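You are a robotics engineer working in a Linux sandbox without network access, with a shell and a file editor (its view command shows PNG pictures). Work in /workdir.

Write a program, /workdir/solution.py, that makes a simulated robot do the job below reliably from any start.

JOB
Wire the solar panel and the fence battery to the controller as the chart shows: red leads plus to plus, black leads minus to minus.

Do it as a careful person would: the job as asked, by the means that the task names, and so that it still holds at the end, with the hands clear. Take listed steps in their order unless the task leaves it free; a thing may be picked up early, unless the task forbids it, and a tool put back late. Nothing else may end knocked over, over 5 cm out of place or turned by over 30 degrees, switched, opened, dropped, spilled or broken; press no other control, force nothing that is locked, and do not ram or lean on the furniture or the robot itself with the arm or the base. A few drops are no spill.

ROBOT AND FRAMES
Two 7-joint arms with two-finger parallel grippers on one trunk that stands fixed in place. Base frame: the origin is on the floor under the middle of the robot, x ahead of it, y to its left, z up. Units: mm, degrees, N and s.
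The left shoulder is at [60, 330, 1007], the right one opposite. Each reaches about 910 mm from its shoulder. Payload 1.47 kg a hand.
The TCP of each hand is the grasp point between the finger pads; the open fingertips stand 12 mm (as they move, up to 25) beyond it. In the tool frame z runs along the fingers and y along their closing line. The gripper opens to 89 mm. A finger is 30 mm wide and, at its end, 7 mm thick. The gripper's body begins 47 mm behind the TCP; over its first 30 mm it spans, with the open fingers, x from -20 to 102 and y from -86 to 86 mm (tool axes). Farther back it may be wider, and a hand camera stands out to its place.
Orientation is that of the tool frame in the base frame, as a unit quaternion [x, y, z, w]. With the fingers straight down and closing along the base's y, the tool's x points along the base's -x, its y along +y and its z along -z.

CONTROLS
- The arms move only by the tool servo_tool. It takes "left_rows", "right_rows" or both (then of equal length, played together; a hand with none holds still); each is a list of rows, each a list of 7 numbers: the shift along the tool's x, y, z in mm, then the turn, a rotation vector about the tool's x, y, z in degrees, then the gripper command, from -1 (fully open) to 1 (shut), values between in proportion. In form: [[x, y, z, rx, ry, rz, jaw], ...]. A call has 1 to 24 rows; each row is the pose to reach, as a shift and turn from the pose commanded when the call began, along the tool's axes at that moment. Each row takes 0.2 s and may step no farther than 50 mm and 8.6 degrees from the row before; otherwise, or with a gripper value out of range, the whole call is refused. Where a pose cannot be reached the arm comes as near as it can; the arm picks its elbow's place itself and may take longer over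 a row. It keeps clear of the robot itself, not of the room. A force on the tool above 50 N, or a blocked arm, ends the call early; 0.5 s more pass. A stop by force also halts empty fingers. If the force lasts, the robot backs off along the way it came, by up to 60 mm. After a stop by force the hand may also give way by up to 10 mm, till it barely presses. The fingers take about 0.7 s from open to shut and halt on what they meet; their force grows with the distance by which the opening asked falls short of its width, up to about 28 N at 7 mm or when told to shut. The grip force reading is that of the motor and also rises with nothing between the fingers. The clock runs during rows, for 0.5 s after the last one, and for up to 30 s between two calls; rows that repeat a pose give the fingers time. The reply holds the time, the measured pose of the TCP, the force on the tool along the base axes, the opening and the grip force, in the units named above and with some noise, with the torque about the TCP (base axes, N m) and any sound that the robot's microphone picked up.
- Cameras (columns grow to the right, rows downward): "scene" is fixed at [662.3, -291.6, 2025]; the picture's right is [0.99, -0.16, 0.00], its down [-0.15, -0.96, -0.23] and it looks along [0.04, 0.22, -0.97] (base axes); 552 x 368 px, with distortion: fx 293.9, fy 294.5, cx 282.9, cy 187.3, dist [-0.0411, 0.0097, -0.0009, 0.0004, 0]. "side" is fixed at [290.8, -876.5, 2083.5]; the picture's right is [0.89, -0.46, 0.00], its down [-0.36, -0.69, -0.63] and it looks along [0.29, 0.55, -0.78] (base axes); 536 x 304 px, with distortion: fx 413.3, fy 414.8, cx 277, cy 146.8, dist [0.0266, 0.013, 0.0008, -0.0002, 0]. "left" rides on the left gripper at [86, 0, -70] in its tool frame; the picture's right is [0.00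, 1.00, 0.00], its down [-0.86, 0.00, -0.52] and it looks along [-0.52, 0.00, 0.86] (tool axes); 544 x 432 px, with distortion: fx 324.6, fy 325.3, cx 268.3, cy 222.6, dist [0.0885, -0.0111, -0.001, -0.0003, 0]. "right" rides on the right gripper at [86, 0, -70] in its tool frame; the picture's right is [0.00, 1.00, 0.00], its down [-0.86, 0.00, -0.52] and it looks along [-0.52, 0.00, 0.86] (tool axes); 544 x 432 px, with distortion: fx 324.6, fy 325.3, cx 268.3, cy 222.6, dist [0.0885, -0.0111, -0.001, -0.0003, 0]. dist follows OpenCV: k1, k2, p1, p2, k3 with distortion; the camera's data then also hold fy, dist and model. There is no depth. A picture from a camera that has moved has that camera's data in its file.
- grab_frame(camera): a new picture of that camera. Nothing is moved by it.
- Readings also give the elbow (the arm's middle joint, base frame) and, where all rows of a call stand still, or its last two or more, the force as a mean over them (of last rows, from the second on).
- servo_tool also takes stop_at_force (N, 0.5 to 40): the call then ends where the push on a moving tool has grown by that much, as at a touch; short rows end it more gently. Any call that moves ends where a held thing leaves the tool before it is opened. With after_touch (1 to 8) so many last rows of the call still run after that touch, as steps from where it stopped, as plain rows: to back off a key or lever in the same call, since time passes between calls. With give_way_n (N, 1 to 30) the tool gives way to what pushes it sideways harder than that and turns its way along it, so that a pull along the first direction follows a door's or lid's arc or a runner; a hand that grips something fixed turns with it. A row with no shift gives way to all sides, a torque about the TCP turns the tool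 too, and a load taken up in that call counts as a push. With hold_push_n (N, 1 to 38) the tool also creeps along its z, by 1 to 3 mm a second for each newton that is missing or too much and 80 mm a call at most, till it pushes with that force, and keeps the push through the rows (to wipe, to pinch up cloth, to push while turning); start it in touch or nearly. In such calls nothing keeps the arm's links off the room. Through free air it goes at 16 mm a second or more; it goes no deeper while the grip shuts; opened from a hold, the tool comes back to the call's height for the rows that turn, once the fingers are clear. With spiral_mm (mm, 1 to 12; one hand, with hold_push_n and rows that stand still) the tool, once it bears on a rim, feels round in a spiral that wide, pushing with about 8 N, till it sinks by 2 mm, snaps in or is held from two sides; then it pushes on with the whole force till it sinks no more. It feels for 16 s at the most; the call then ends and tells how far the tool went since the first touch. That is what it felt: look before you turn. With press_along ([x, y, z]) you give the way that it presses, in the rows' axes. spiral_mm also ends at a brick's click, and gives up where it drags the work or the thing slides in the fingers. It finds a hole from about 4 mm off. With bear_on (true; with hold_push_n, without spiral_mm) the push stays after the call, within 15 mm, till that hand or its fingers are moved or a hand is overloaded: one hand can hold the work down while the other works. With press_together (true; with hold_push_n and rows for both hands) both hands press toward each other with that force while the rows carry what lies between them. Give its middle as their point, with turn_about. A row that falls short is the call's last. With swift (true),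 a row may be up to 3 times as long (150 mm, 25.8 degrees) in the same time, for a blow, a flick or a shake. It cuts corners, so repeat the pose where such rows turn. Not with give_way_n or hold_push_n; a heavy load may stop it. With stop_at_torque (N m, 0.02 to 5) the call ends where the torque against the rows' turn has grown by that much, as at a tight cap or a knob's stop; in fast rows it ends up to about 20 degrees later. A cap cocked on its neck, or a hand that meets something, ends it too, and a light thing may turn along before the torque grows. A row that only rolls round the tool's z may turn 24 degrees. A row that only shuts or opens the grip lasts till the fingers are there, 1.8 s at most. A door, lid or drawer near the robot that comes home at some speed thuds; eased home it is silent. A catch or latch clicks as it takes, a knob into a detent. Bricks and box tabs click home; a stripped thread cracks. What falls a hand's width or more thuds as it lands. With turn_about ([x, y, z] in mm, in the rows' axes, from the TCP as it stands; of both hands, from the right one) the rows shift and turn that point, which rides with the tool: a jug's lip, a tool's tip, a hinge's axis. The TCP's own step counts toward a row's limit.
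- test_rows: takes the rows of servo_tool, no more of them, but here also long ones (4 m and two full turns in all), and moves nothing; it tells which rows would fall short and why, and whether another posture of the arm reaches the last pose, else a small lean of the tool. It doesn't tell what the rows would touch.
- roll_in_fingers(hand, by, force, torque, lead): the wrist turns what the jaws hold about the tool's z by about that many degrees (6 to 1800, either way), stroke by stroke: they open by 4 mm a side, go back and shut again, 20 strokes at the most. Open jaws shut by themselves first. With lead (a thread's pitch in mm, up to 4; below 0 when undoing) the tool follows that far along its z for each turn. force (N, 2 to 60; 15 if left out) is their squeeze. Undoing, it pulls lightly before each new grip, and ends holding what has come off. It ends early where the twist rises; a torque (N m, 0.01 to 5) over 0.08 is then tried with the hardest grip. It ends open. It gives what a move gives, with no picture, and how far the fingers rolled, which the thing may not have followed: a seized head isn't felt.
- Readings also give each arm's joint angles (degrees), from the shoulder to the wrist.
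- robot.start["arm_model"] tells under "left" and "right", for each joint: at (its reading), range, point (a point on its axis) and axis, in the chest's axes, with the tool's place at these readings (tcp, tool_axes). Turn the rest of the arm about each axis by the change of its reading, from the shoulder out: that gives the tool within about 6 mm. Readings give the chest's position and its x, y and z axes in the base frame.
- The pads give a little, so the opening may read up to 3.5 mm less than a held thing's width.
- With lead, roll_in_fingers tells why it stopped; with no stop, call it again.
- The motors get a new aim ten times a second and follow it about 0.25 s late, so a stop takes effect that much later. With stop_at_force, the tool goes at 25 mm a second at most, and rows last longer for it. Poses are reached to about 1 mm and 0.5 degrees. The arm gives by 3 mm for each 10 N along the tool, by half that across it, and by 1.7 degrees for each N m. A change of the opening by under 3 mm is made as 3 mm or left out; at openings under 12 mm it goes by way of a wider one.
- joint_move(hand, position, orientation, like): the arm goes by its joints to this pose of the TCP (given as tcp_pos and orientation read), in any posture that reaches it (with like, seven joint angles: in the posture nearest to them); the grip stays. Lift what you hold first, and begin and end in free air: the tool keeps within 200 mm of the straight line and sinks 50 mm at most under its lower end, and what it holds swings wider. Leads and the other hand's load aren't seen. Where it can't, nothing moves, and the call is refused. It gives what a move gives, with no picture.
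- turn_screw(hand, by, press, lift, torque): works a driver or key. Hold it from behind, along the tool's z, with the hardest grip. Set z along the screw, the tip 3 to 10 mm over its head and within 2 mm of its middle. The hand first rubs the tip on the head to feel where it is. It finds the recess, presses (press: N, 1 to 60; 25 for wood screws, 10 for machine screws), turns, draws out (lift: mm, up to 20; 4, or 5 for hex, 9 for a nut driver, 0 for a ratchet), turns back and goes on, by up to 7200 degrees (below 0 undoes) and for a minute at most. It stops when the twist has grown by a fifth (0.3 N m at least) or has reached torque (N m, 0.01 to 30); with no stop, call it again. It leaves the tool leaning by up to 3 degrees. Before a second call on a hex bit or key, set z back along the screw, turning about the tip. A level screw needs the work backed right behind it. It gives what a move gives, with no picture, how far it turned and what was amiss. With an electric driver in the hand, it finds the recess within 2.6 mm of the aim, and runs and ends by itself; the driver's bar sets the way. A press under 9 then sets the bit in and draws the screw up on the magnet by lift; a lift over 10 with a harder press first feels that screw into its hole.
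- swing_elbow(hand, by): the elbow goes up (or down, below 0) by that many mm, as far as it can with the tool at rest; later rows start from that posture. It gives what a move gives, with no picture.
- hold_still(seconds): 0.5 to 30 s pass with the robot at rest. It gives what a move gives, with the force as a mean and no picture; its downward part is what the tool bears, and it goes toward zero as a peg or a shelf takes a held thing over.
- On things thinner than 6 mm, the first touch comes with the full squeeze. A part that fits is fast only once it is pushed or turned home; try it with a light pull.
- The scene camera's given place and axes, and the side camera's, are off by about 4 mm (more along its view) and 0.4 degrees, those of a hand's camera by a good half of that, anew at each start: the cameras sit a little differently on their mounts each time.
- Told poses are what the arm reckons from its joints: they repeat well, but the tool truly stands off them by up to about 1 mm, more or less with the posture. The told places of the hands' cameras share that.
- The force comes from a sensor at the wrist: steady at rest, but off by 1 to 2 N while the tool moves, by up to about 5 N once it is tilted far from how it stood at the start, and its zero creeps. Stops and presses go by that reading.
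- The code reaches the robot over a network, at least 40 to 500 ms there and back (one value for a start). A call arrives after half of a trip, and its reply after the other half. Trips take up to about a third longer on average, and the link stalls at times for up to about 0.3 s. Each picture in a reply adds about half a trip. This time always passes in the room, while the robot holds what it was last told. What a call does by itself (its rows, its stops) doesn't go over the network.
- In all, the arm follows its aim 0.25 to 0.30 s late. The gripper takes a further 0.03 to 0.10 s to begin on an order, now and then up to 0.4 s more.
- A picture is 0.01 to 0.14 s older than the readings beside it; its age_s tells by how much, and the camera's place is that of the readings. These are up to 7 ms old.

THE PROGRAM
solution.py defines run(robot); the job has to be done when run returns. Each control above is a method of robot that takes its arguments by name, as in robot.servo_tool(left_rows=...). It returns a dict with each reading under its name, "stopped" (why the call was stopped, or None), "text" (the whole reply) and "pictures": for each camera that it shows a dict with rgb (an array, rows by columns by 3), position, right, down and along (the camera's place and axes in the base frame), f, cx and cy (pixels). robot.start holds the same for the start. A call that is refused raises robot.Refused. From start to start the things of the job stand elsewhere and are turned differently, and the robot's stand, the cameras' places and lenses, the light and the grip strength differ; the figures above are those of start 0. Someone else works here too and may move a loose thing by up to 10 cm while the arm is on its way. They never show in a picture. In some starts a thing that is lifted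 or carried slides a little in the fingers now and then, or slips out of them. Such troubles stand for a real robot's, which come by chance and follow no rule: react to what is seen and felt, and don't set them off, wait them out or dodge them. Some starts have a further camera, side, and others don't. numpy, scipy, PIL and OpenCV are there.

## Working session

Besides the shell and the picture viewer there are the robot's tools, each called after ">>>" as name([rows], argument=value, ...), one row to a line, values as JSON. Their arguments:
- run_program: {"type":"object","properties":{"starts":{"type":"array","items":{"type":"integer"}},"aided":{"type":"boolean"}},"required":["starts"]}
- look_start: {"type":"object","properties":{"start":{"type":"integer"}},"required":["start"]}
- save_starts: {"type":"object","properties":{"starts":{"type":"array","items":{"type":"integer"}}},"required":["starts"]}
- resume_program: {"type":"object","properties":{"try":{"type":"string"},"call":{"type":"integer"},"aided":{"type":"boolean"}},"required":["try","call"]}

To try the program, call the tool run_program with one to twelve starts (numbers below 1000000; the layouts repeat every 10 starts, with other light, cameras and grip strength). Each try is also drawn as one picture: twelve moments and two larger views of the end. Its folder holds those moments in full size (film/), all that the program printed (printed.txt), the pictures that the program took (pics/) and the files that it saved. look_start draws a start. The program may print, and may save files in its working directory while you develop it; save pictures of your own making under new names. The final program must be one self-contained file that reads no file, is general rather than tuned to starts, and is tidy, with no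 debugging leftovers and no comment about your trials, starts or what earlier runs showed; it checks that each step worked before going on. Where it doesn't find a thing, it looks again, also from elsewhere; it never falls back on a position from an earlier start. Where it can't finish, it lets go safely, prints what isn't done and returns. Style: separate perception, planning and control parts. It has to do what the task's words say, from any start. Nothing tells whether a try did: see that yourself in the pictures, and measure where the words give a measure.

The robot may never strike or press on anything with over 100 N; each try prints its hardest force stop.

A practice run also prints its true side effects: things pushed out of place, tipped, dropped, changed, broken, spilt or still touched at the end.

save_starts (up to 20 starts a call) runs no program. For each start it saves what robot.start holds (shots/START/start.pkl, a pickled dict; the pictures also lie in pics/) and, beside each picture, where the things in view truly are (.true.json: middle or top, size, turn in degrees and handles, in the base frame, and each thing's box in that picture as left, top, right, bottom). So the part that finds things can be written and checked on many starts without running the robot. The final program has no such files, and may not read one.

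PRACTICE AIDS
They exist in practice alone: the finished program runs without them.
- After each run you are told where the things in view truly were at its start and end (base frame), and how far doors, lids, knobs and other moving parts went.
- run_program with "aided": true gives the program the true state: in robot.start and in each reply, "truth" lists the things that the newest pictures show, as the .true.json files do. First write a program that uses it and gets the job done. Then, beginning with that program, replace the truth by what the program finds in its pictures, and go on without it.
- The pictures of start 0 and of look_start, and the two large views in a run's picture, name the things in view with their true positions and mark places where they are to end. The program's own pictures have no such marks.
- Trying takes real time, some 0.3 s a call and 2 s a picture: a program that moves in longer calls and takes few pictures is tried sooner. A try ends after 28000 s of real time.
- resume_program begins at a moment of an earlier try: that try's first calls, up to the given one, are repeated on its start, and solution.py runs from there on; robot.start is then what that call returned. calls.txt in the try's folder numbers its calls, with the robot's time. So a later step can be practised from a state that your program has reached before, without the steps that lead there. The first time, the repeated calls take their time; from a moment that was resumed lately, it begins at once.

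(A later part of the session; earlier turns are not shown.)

>>> run_program(starts=[300,301,302,303,304,305,306,307,308,309])

```text
start 300: the program ran to its end; ended at 763 s after 385 calls; force stops 0; side effects: none; picture: runs/052_start300/film.png
truly, at the start (base frame, mm): red lead middle [551.0, 420.0, 743.0]; red plug middle [646.0, 479.0, 747.0], turned -73.0 degrees; red plug middle [662.0, 427.0, 747.0], turned -73.0 degrees; black lead middle [586.0, 305.0, 743.0]; black plug middle [670.0, 377.0, 747.0], turned -63.0 degrees; black plug middle [695.0, 329.0, 747.0], turned -63.0 degrees; red lead middle [568.0, -335.0, 743.0]; red plug middle [676.0, -307.0, 747.0], turned -89.0 degrees; red plug middle [677.0, -361.0, 747.0], turned -89.0 degrees; black lead middle [718.0, -381.0, 743.0]; black plug middle [784.0, -286.0, 747.0], turned -69.0 degrees; black plug middle [803.0, -336.0, 747.0], turned -69.0 degrees; fence battery middle [653.0, -105.0, 793.0], turned -68.0 degrees
truly, at the end (base frame, mm): red lead middle [583.0, 192.0, 763.0]; red plug middle [686.0, 266.0, 778.0], turned -90.0 degrees; red plug middle [687.0, 115.0, 778.0], turned -90.0 degrees; black lead middle [592.0, 148.0, 771.0]; black plug middle [686.0, 70.0, 778.0], turned -90.0 degrees; black plug middle [687.0, 220.0, 778.0], turned 55.0 degrees; red lead middle [575.0, -88.0, 762.0]; red plug middle [598.0, -174.0, 778.0], turned -49.0 degrees; red plug middle [687.0, 10.0, 778.0], turned -88.0 degrees; black lead middle [587.0, -137.0, 778.0]; black plug middle [687.0, -35.0, 778.0], turned -89.0 degrees; black plug middle [629.0, -207.0, 778.0], turned -50.0 degrees; fence battery middle [659.0, -150.0, 793.0], turned -48.0 degrees
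Done: all eight plugs are seated.

start 301: the program ran to its end; ended at 653 s after 326 calls; force stops 0; side effects: none; picture: runs/052_start301/film.png
truly, at the start (base frame, mm): red lead middle [770.0, 485.0, 743.0]; red plug middle [881.0, 474.0, 747.0], turned -110.0 degrees; red plug middle [863.0, 423.0, 747.0], turned -110.0 degrees; black lead middle [542.0, 328.0, 743.0]; black plug middle [641.0, 377.0, 747.0], turned -78.0 degrees; black plug middle [652.0, 324.0, 747.0], turned -78.0 degrees; red lead middle [615.0, -298.0, 743.0]; red plug middle [726.0, -301.0, 747.0], turned -106.0 degrees; red plug middle [712.0, -353.0, 747.0], turned -106.0 degrees; black lead middle [665.0, -406.0, 743.0]; black plug middle [775.0, -414.0, 747.0], turned -108.0 degrees; black plug middle [759.0, -465.0, 747.0], turned -108.0 degrees
truly, at the end (base frame, mm): red lead middle [584.0, 190.0, 761.0]; red plug middle [686.0, 266.0, 778.0], turned -90.0 degrees; red plug middle [687.0, 115.0, 778.0], turned -90.0 degrees; black lead middle [585.0, 145.0, 759.0]; black plug middle [687.0, 220.0, 778.0], turned -90.0 degrees; black plug middle [687.0, 70.0, 778.0], turned -90.0 degrees; red lead middle [596.0, -75.0, 771.0]; red plug middle [694.0, -154.0, 778.0], turned -130.0 degrees; red plug middle [686.0, 10.0, 778.0], turned -90.0 degrees; black lead middle [602.0, -113.0, 766.0]; black plug middle [685.0, -198.0, 778.0], turned -101.0 degrees; black plug middle [686.0, -35.0, 778.0], turned -90.0 degrees
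Done: all eight plugs are seated.

start 302: the program ran to its end; ended at 920 s after 418 calls; force stops 0; side effects: none; picture: runs/052_start302/film.png
truly, at the start (base frame, mm): red lead middle [598.0, 600.0, 743.0]; red plug middle [708.0, 582.0, 747.0], turned -113.0 degrees; red plug middle [687.0, 532.0, 747.0], turned -113.0 degrees; black lead middle [576.0, 284.0, 743.0]; black plug middle [648.0, 369.0, 747.0], turned -54.0 degrees; black plug middle [679.0, 325.0, 747.0], turned -54.0 degrees; red lead middle [788.0, -142.0, 743.0]; red plug middle [890.0, -188.0, 747.0], turned -128.0 degrees; red plug middle [855.0, -229.0, 747.0], turned -128.0 degrees; black lead middle [694.0, -511.0, 743.0]; black plug middle [764.0, -425.0, 747.0], turned -53.0 degrees; black plug middle [797.0, -468.0, 747.0], turned -53.0 degrees; fence battery middle [624.0, -88.0, 793.0], turned -70.0 degrees
truly, at the end (base frame, mm): red lead middle [584.0, 190.0, 761.0]; red plug middle [686.0, 266.0, 778.0], turned -90.0 degrees; red plug middle [687.0, 115.0, 778.0], turned -90.0 degrees; black lead middle [584.0, 145.0, 759.0]; black plug middle [686.0, 220.0, 778.0], turned -90.0 degrees; black plug middle [686.0, 70.0, 778.0], turned -90.0 degrees; red lead middle [553.0, -64.0, 768.0]; red plug middle [556.0, -129.0, 778.0], turned -55.0 degrees; red plug middle [687.0, 10.0, 778.0], turned -89.0 degrees; black lead middle [550.0, -85.0, 778.0]; black plug middle [582.0, -166.0, 778.0], turned -55.0 degrees; black plug middle [686.0, -34.0, 778.0], turned -92.0 degrees
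Done: all eight plugs are seated.

start 303: the program ran to its end; ended at 771 s after 390 calls; force stops 0; side effects: none; picture: runs/052_start303/film.png
truly, at the start (base frame, mm): red lead middle [604.0, 569.0, 743.0]; red plug middle [715.0, 558.0, 747.0], turned -110.0 degrees; red plug middle [697.0, 507.0, 747.0], turned -110.0 degrees; black lead middle [534.0, 331.0, 743.0]; black plug middle [641.0, 361.0, 747.0], turned -88.0 degrees; black plug middle [643.0, 307.0, 747.0], turned -88.0 degrees; red lead middle [757.0, -293.0, 743.0]; red plug middle [853.0, -237.0, 747.0], turned -74.0 degrees; red plug middle [868.0, -289.0, 747.0], turned -73.0 degrees; black lead middle [563.0, -403.0, 743.0]; black plug middle [673.0, -395.0, 747.0], turned -100.0 degrees; black plug middle [664.0, -448.0, 747.0], turned -100.0 degrees
truly, at the end (base frame, mm): red lead middle [584.0, 190.0, 761.0]; red plug middle [686.0, 265.0, 778.0], turned -89.0 degrees; red plug middle [687.0, 115.0, 778.0], turned -90.0 degrees; black lead middle [584.0, 145.0, 759.0]; black plug middle [686.0, 220.0, 778.0], turned -89.0 degrees; black plug middle [686.0, 70.0, 778.0], turned -90.0 degrees; red lead middle [577.0, -39.0, 758.0]; red plug middle [687.0, 10.0, 778.0], turned -90.0 degrees; red plug middle [665.0, -138.0, 778.0], turned -123.0 degrees; black lead middle [583.0, -82.0, 762.0]; black plug middle [640.0, -176.0, 778.0], turned -123.0 degrees; black plug middle [686.0, -35.0, 778.0], turned -90.0 degrees; fence battery middle [703.0, -190.0, 793.0], turned -123.0 degrees
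Done: all eight plugs are seated.

start 304: the program ran to its end; ended at 781 s after 378 calls; force stops 0; side effects: none; picture: runs/052_start304/film.png
truly, at the start (base frame, mm): red lead middle [716.0, 513.0, 743.0]; red plug middle [821.0, 549.0, 747.0], turned -85.0 degrees; red plug middle [825.0, 495.0, 747.0], turned -85.0 degrees; black lead middle [545.0, 313.0, 743.0]; black plug middle [643.0, 365.0, 747.0], turned -76.0 degrees; black plug middle [656.0, 312.0, 747.0], turned -76.0 degrees; red lead middle [605.0, -337.0, 743.0]; red plug middle [708.0, -294.0, 747.0], turned -81.0 degrees; red plug middle [716.0, -347.0, 747.0], turned -81.0 degrees; black lead middle [567.0, -494.0, 743.0]; black plug middle [648.0, -418.0, 747.0], turned -61.0 degrees; black plug middle [674.0, -466.0, 747.0], turned -61.0 degrees; fence battery middle [618.0, -66.0, 793.0], turned -54.0 degrees
truly, at the end (base frame, mm): red lead middle [584.0, 190.0, 761.0]; red plug middle [686.0, 265.0, 778.0], turned -90.0 degrees; red plug middle [687.0, 114.0, 778.0], turned -90.0 degrees; black lead middle [584.0, 145.0, 759.0]; black plug middle [686.0, 220.0, 778.0], turned -90.0 degrees; black plug middle [686.0, 70.0, 778.0], turned -90.0 degrees; red lead middle [556.0, -59.0, 763.0]; red plug middle [560.0, -128.0, 778.0], turned -44.0 degrees; red plug middle [686.0, 10.0, 778.0], turned -89.0 degrees; black lead middle [561.0, -79.0, 767.0]; black plug middle [593.0, -159.0, 778.0], turned -43.0 degrees; black plug middle [687.0, -34.0, 778.0], turned -91.0 degrees
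Done: all eight plugs are seated.

start 305: the program ran to its end; ended at 735 s after 375 calls; force stops 0; side effects: none; picture: runs/052_start305/film.png
truly, at the start (base frame, mm): red lead middle [758.0, 412.0, 743.0]; red plug middle [842.0, 485.0, 747.0], turned -63.0 degrees; red plug middle [867.0, 437.0, 747.0], turned -63.0 degrees; black lead middle [578.0, 452.0, 743.0]; black plug middle [689.0, 451.0, 747.0], turned -104.0 degrees; black plug middle [675.0, 399.0, 747.0], turned -104.0 degrees; red lead middle [559.0, -270.0, 743.0]; red plug middle [669.0, -285.0, 747.0], turned -111.0 degrees; red plug middle [649.0, -335.0, 747.0], turned -111.0 degrees; black lead middle [662.0, -422.0, 743.0]; black plug middle [772.0, -434.0, 747.0], turned -110.0 degrees; black plug middle [753.0, -485.0, 747.0], turned -110.0 degrees; fence battery middle [647.0, -150.0, 793.0], turned -116.0 degrees
truly, at the end (base frame, mm): red lead middle [584.0, 190.0, 761.0]; red plug middle [687.0, 265.0, 778.0], turned -90.0 degrees; red plug middle [687.0, 115.0, 778.0], turned -90.0 degrees; black lead middle [585.0, 145.0, 759.0]; black plug middle [686.0, 220.0, 778.0], turned -90.0 degrees; black plug middle [687.0, 70.0, 778.0], turned -90.0 degrees; red lead middle [586.0, -26.0, 760.0]; red plug middle [653.0, -116.0, 778.0], turned -131.0 degrees; red plug middle [686.0, 10.0, 778.0], turned -90.0 degrees; black lead middle [575.0, -57.0, 765.0]; black plug middle [623.0, -150.0, 778.0], turned -131.0 degrees; black plug middle [687.0, -35.0, 778.0], turned -90.0 degrees; fence battery middle [683.0, -172.0, 793.0], turned -131.0 degrees
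Done: all eight plugs are seated.

start 306: the program ran to its end; ended at 735 s after 311 calls; force stops 0; side effects: none; picture: runs/052_start306/film.png
truly, at the start (base frame, mm): red lead middle [665.0, 463.0, 743.0]; red plug middle [741.0, 544.0, 747.0], turned -57.0 degrees; red plug middle [771.0, 499.0, 747.0], turned -57.0 degrees; black lead middle [593.0, 415.0, 744.0]; black plug middle [703.0, 415.0, 747.0], turned -105.0 degrees; black plug middle [690.0, 359.0, 747.0], turned -106.0 degrees; red lead middle [667.0, -312.0, 743.0]; red plug middle [777.0, -296.0, 747.0], turned -96.0 degrees; red plug middle [772.0, -350.0, 747.0], turned -96.0 degrees; black lead middle [749.0, -511.0, 743.0]; black plug middle [842.0, -452.0, 747.0], turned -72.0 degrees; black plug middle [859.0, -503.0, 747.0], turned -72.0 degrees
truly, at the end (base frame, mm): red lead middle [584.0, 191.0, 761.0]; red plug middle [686.0, 266.0, 778.0], turned -90.0 degrees; red plug middle [686.0, 115.0, 778.0], turned -90.0 degrees; black lead middle [584.0, 145.0, 759.0]; black plug middle [686.0, 220.0, 778.0], turned -90.0 degrees; black plug middle [686.0, 70.0, 778.0], turned -90.0 degrees; red lead middle [602.0, -85.0, 777.0]; red plug middle [714.0, -154.0, 778.0], turned 89.0 degrees; red plug middle [687.0, 10.0, 778.0], turned -90.0 degrees; black lead middle [615.0, -121.0, 768.0]; black plug middle [713.0, -199.0, 778.0], turned -91.0 degrees; black plug middle [686.0, -35.0, 778.0], turned -90.0 degrees
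Done: all eight plugs are seated.

start 307: the program ran to its end; ended at 601 s after 307 calls; force stops 0; side effects: none; picture: runs/052_start307/film.png
truly, at the start (base frame, mm): red lead middle [581.0, 502.0, 743.0]; red plug middle [674.0, 562.0, 747.0], turned -69.0 degrees; red plug middle [688.0, 520.0, 747.0], turned -68.0 degrees; black lead middle [648.0, 441.0, 743.0]; black plug middle [756.0, 466.0, 747.0], turned -91.0 degrees; black plug middle [755.0, 412.0, 747.0], turned -91.0 degrees; red lead middle [669.0, -348.0, 743.0]; red plug middle [759.0, -283.0, 747.0], turned -68.0 degrees; red plug middle [779.0, -334.0, 747.0], turned -68.0 degrees; black lead middle [801.0, -357.0, 743.0]; black plug middle [904.0, -306.0, 747.0], turned -107.0 degrees; black plug middle [888.0, -358.0, 747.0], turned -107.0 degrees
truly, at the end (base frame, mm): red lead middle [583.0, 190.0, 761.0]; red plug middle [686.0, 266.0, 778.0], turned -90.0 degrees; red plug middle [686.0, 114.0, 778.0], turned -90.0 degrees; black lead middle [584.0, 145.0, 759.0]; black plug middle [686.0, 221.0, 778.0], turned -90.0 degrees; black plug middle [686.0, 70.0, 778.0], turned -90.0 degrees; red lead middle [606.0, -50.0, 762.0]; red plug middle [686.0, 10.0, 778.0], turned -90.0 degrees; red plug middle [715.0, -143.0, 778.0], turned -91.0 degrees; black lead middle [633.0, -93.0, 765.0]; black plug middle [686.0, -35.0, 778.0], turned -89.0 degrees; black plug middle [715.0, -188.0, 778.0], turned -91.0 degrees
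Done: all eight plugs are seated.

start 308: the program ran to its end; ended at 672 s after 337 calls; force stops 0; side effects: none; picture: runs/052_start308/film.png
truly, at the start (base frame, mm): red lead middle [651.0, 501.0, 743.0]; red plug middle [745.0, 562.0, 747.0], turned -71.0 degrees; red plug middle [762.0, 510.0, 747.0], turned -71.0 degrees; black lead middle [625.0, 432.0, 769.0]; black plug middle [728.0, 388.0, 749.0], turned 158.0 degrees; black plug middle [688.0, 356.0, 747.0], turned -165.0 degrees; red lead middle [660.0, -294.0, 743.0]; red plug middle [772.0, -291.0, 747.0], turned -102.0 degrees; red plug middle [760.0, -343.0, 747.0], turned -102.0 degrees; black lead middle [603.0, -421.0, 743.0]; black plug middle [714.0, -424.0, 747.0], turned -106.0 degrees; black plug middle [700.0, -476.0, 747.0], turned -106.0 degrees; fence battery middle [699.0, -171.0, 793.0], turned -117.0 degrees
truly, at the end (base frame, mm): red lead middle [583.0, 189.0, 764.0]; red plug middle [686.0, 265.0, 778.0], turned -90.0 degrees; red plug middle [687.0, 115.0, 778.0], turned -90.0 degrees; black lead middle [585.0, 149.0, 761.0]; black plug middle [686.0, 220.0, 778.0], turned -90.0 degrees; black plug middle [687.0, 70.0, 778.0], turned 78.0 degrees; red lead middle [586.0, -37.0, 761.0]; red plug middle [656.0, -124.0, 778.0], turned -118.0 degrees; red plug middle [686.0, 10.0, 778.0], turned -90.0 degrees; black lead middle [579.0, -75.0, 763.0]; black plug middle [636.0, -164.0, 778.0], turned -117.0 degrees; black plug middle [687.0, -35.0, 778.0], turned -90.0 degrees
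Done: all eight plugs are seated.

start 309: the program ran to its end; ended at 704 s after 327 calls; force stops 0; side effects: none; picture: runs/052_start309/film.png
truly, at the start (base frame, mm): red lead middle [615.0, 555.0, 743.0]; red plug middle [725.0, 570.0, 747.0], turned -96.0 degrees; red plug middle [719.0, 516.0, 747.0], turned -96.0 degrees; black lead middle [625.0, 337.0, 743.0]; black plug middle [710.0, 409.0, 747.0], turned -63.0 degrees; black plug middle [734.0, 361.0, 747.0], turned -63.0 degrees; red lead middle [547.0, -276.0, 743.0]; red plug middle [635.0, -208.0, 747.0], turned -66.0 degrees; red plug middle [657.0, -257.0, 747.0], turned -66.0 degrees; black lead middle [786.0, -461.0, 743.0]; black plug middle [881.0, -403.0, 747.0], turned -72.0 degrees; black plug middle [897.0, -454.0, 747.0], turned -72.0 degrees; fence battery middle [771.0, -162.0, 793.0], turned -90.0 degrees
truly, at the end (base frame, mm): red lead middle [583.0, 192.0, 763.0]; red plug middle [687.0, 266.0, 777.0], turned -90.0 degrees; red plug middle [686.0, 114.0, 778.0], turned -90.0 degrees; black lead middle [591.0, 148.0, 771.0]; black plug middle [686.0, 70.0, 778.0], turned -90.0 degrees; black plug middle [686.0, 220.0, 778.0], turned 85.0 degrees; red lead middle [596.0, -70.0, 760.0]; red plug middle [686.0, 10.0, 778.0], turned -90.0 degrees; red plug middle [711.0, -139.0, 778.0], turned -91.0 degrees; black lead middle [615.0, -114.0, 765.0]; black plug middle [711.0, -184.0, 778.0], turned -91.0 degrees; black plug middle [686.0, -35.0, 778.0], turned -89.0 degrees
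Done: all eight plugs are seated.
```

View /workdir/runs/052_start302/film.png

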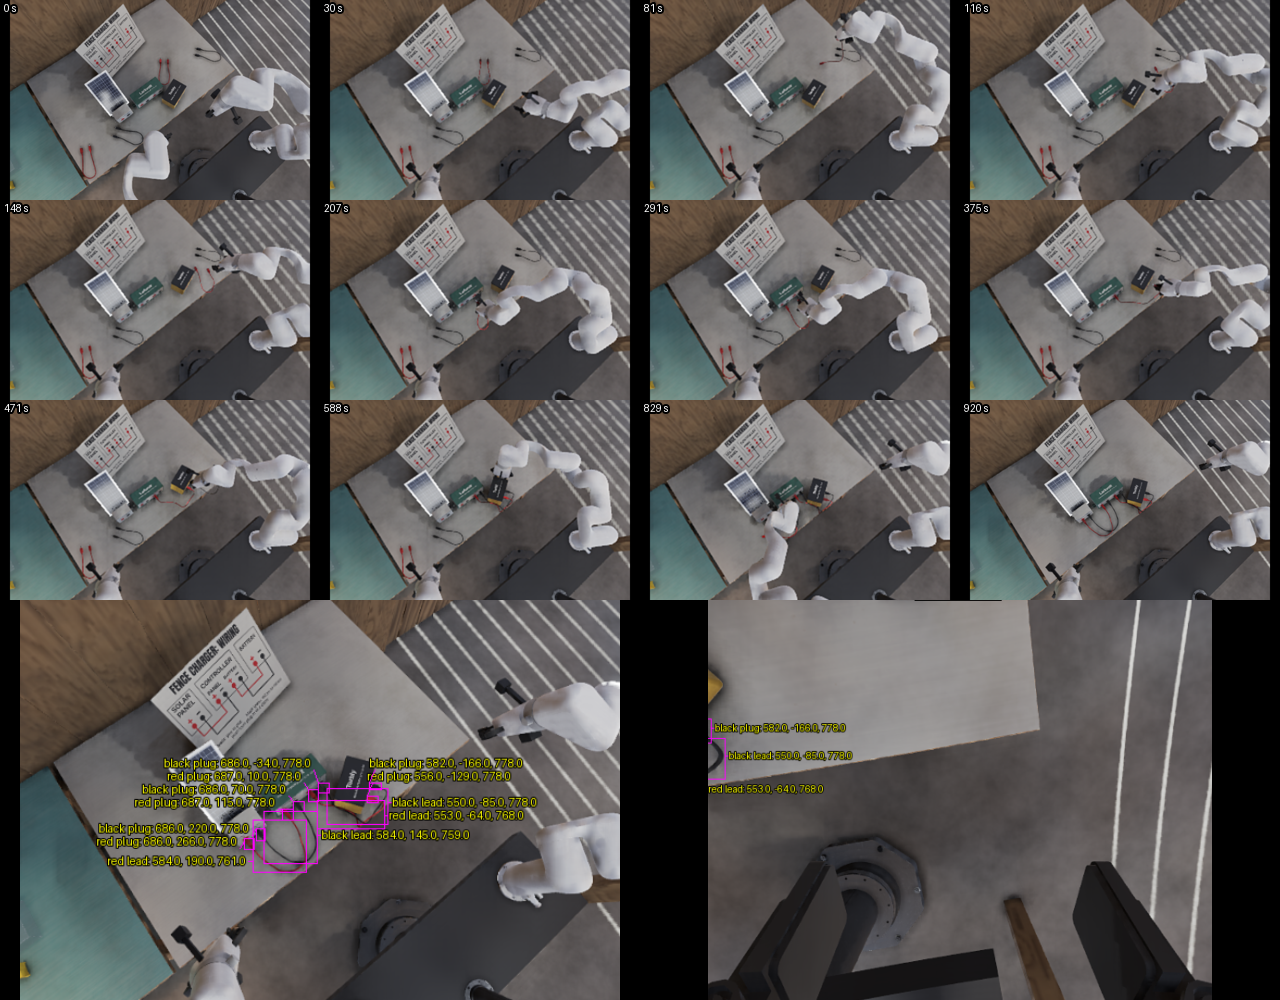

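```bash
cd /workdir && cmp solution.py old/final_052.py && echo same; ls runs/052_start300 runs/052_start300/film; cat runs/052_start30?/printed.txt | sort | uniq -c; python - <<'P'
import numpy as np
home={300:(653,-105,22),301:(749,-187,-11),302:(624,-88,20),303:(705,-190,-31),304:(618,-66,36),305:(647,-150,-26),306:(774,-178,-1),307:(775,-166,0),308:(699,-171,-27),309:(771,-162,0)}
plugs={300:(598,-174,629,-207),301:(694,-154,685,-198),302:(556,-129,582,-166),303:(665,-138,640,-176),304:(560,-128,593,-159),305:(653,-116,623,-150),306:(714,-154,713,-199),307:(715,-143,715,-188),308:(656,-124,636,-164),309:(711,-139,711,-184)}
for k,(rx,ry,bx,by) in plugs.items():
    h=np.arctan2(ry-by,rx-bx)-np.pi/2; c=np.array([rx+bx,ry+by])/2+60.5*np.array([np.cos(h),np.sin(h)])
    print(k,'pitch %.0f'%np.hypot(rx-bx,ry-by),'battery shift %.0f mm, turn %.0f deg'%(np.hypot(*(c-home[k][:2])),np.degrees(h)-home[k][2]))
P
```

```text
same
runs/052_start300:
calls.txt
film
film.png
pics
printed.txt
solution.py

runs/052_start300/film:
00_0s.png
01_22s.png
02_51s.png
03_83s.png
04_136s.png
05_171s.png
06_227s.png
07_283s.png
08_356s.png
09_481s.png
10_609s.png
11_763s.png
     10 Done: all eight plugs are seated.
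300 pitch 45 battery shift 44 mm, turn 21 deg
301 pitch 45 battery shift 1 mm, turn -1 deg
302 pitch 45 battery shift 25 mm, turn 15 deg
303 pitch 45 battery shift 2 mm, turn -2 deg
304 pitch 45 battery shift 33 mm, turn 11 deg
305 pitch 45 battery shift 43 mm, turn -15 deg
306 pitch 45 battery shift 0 mm, turn -0 deg
307 pitch 45 battery shift 1 mm, turn 0 deg
308 pitch 45 battery shift 1 mm, turn 0 deg
309 pitch 45 battery shift 1 mm, turn 0 deg
```

```bash
cd /workdir && cmp solution.py old/final_052.py && echo identical && python3 -m py_compile solution.py && wc -l solution.py && grep -nE "truth|open\(|pickle|imwrite|\.json" solution.py | head; for d in runs/052_start30*; do echo "== $d"; cat $d/printed.txt | tail -n 5; done
```

```text
identical
1819 solution.py
== runs/052_start300
Done: all eight plugs are seated.
== runs/052_start301
Done: all eight plugs are seated.
== runs/052_start302
Done: all eight plugs are seated.
== runs/052_start303
Done: all eight plugs are seated.
== runs/052_start304
Done: all eight plugs are seated.
== runs/052_start305
Done: all eight plugs are seated.
== runs/052_start306
Done: all eight plugs are seated.
== runs/052_start307
Done: all eight plugs are seated.
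== runs/052_start308
Done: all eight plugs are seated.
== runs/052_start309
Done: all eight plugs are seated.
```

View /workdir/runs/052_start302/film.png

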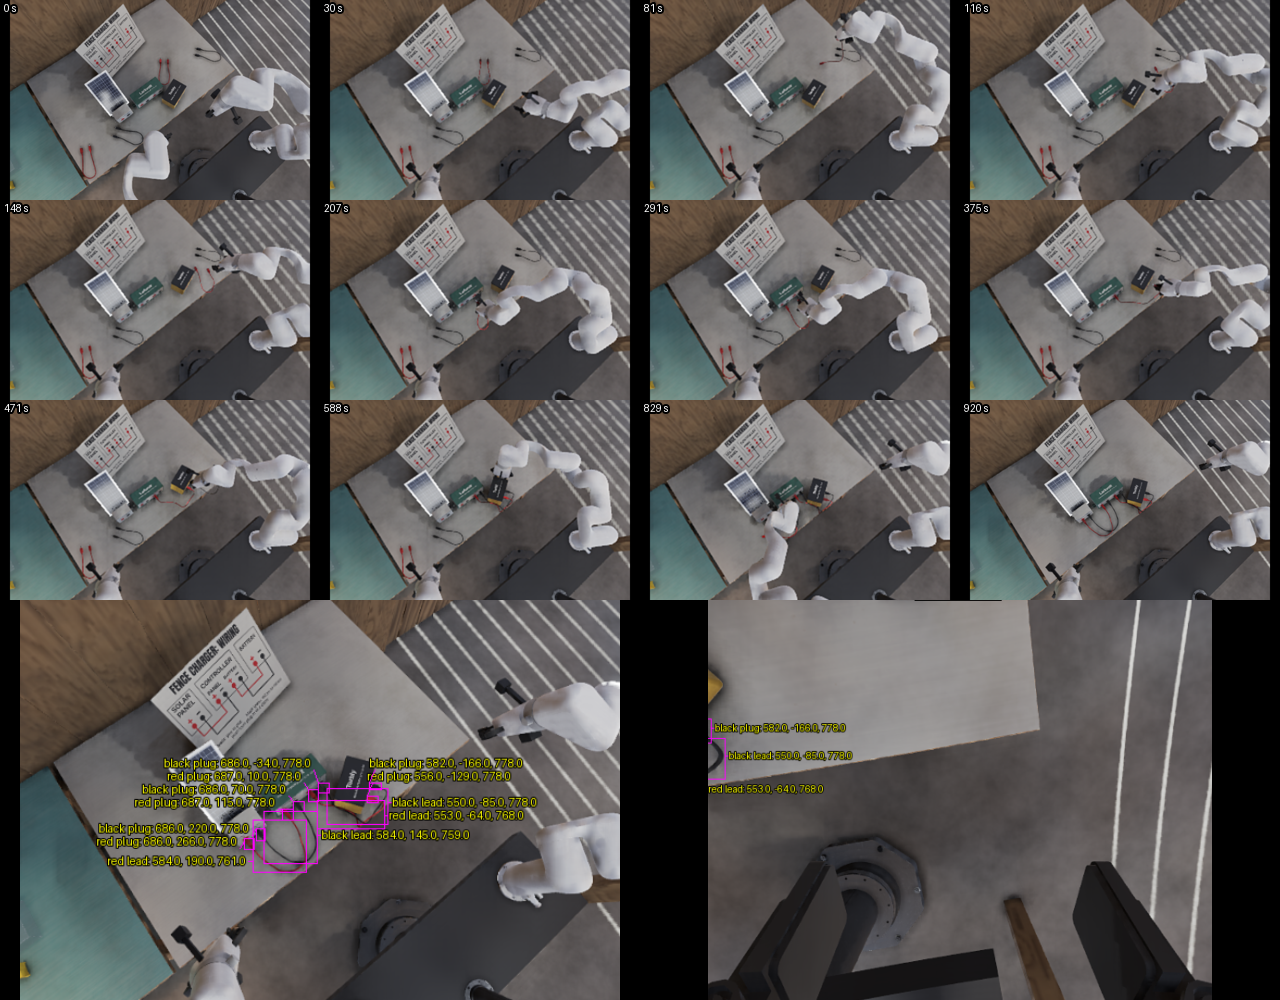

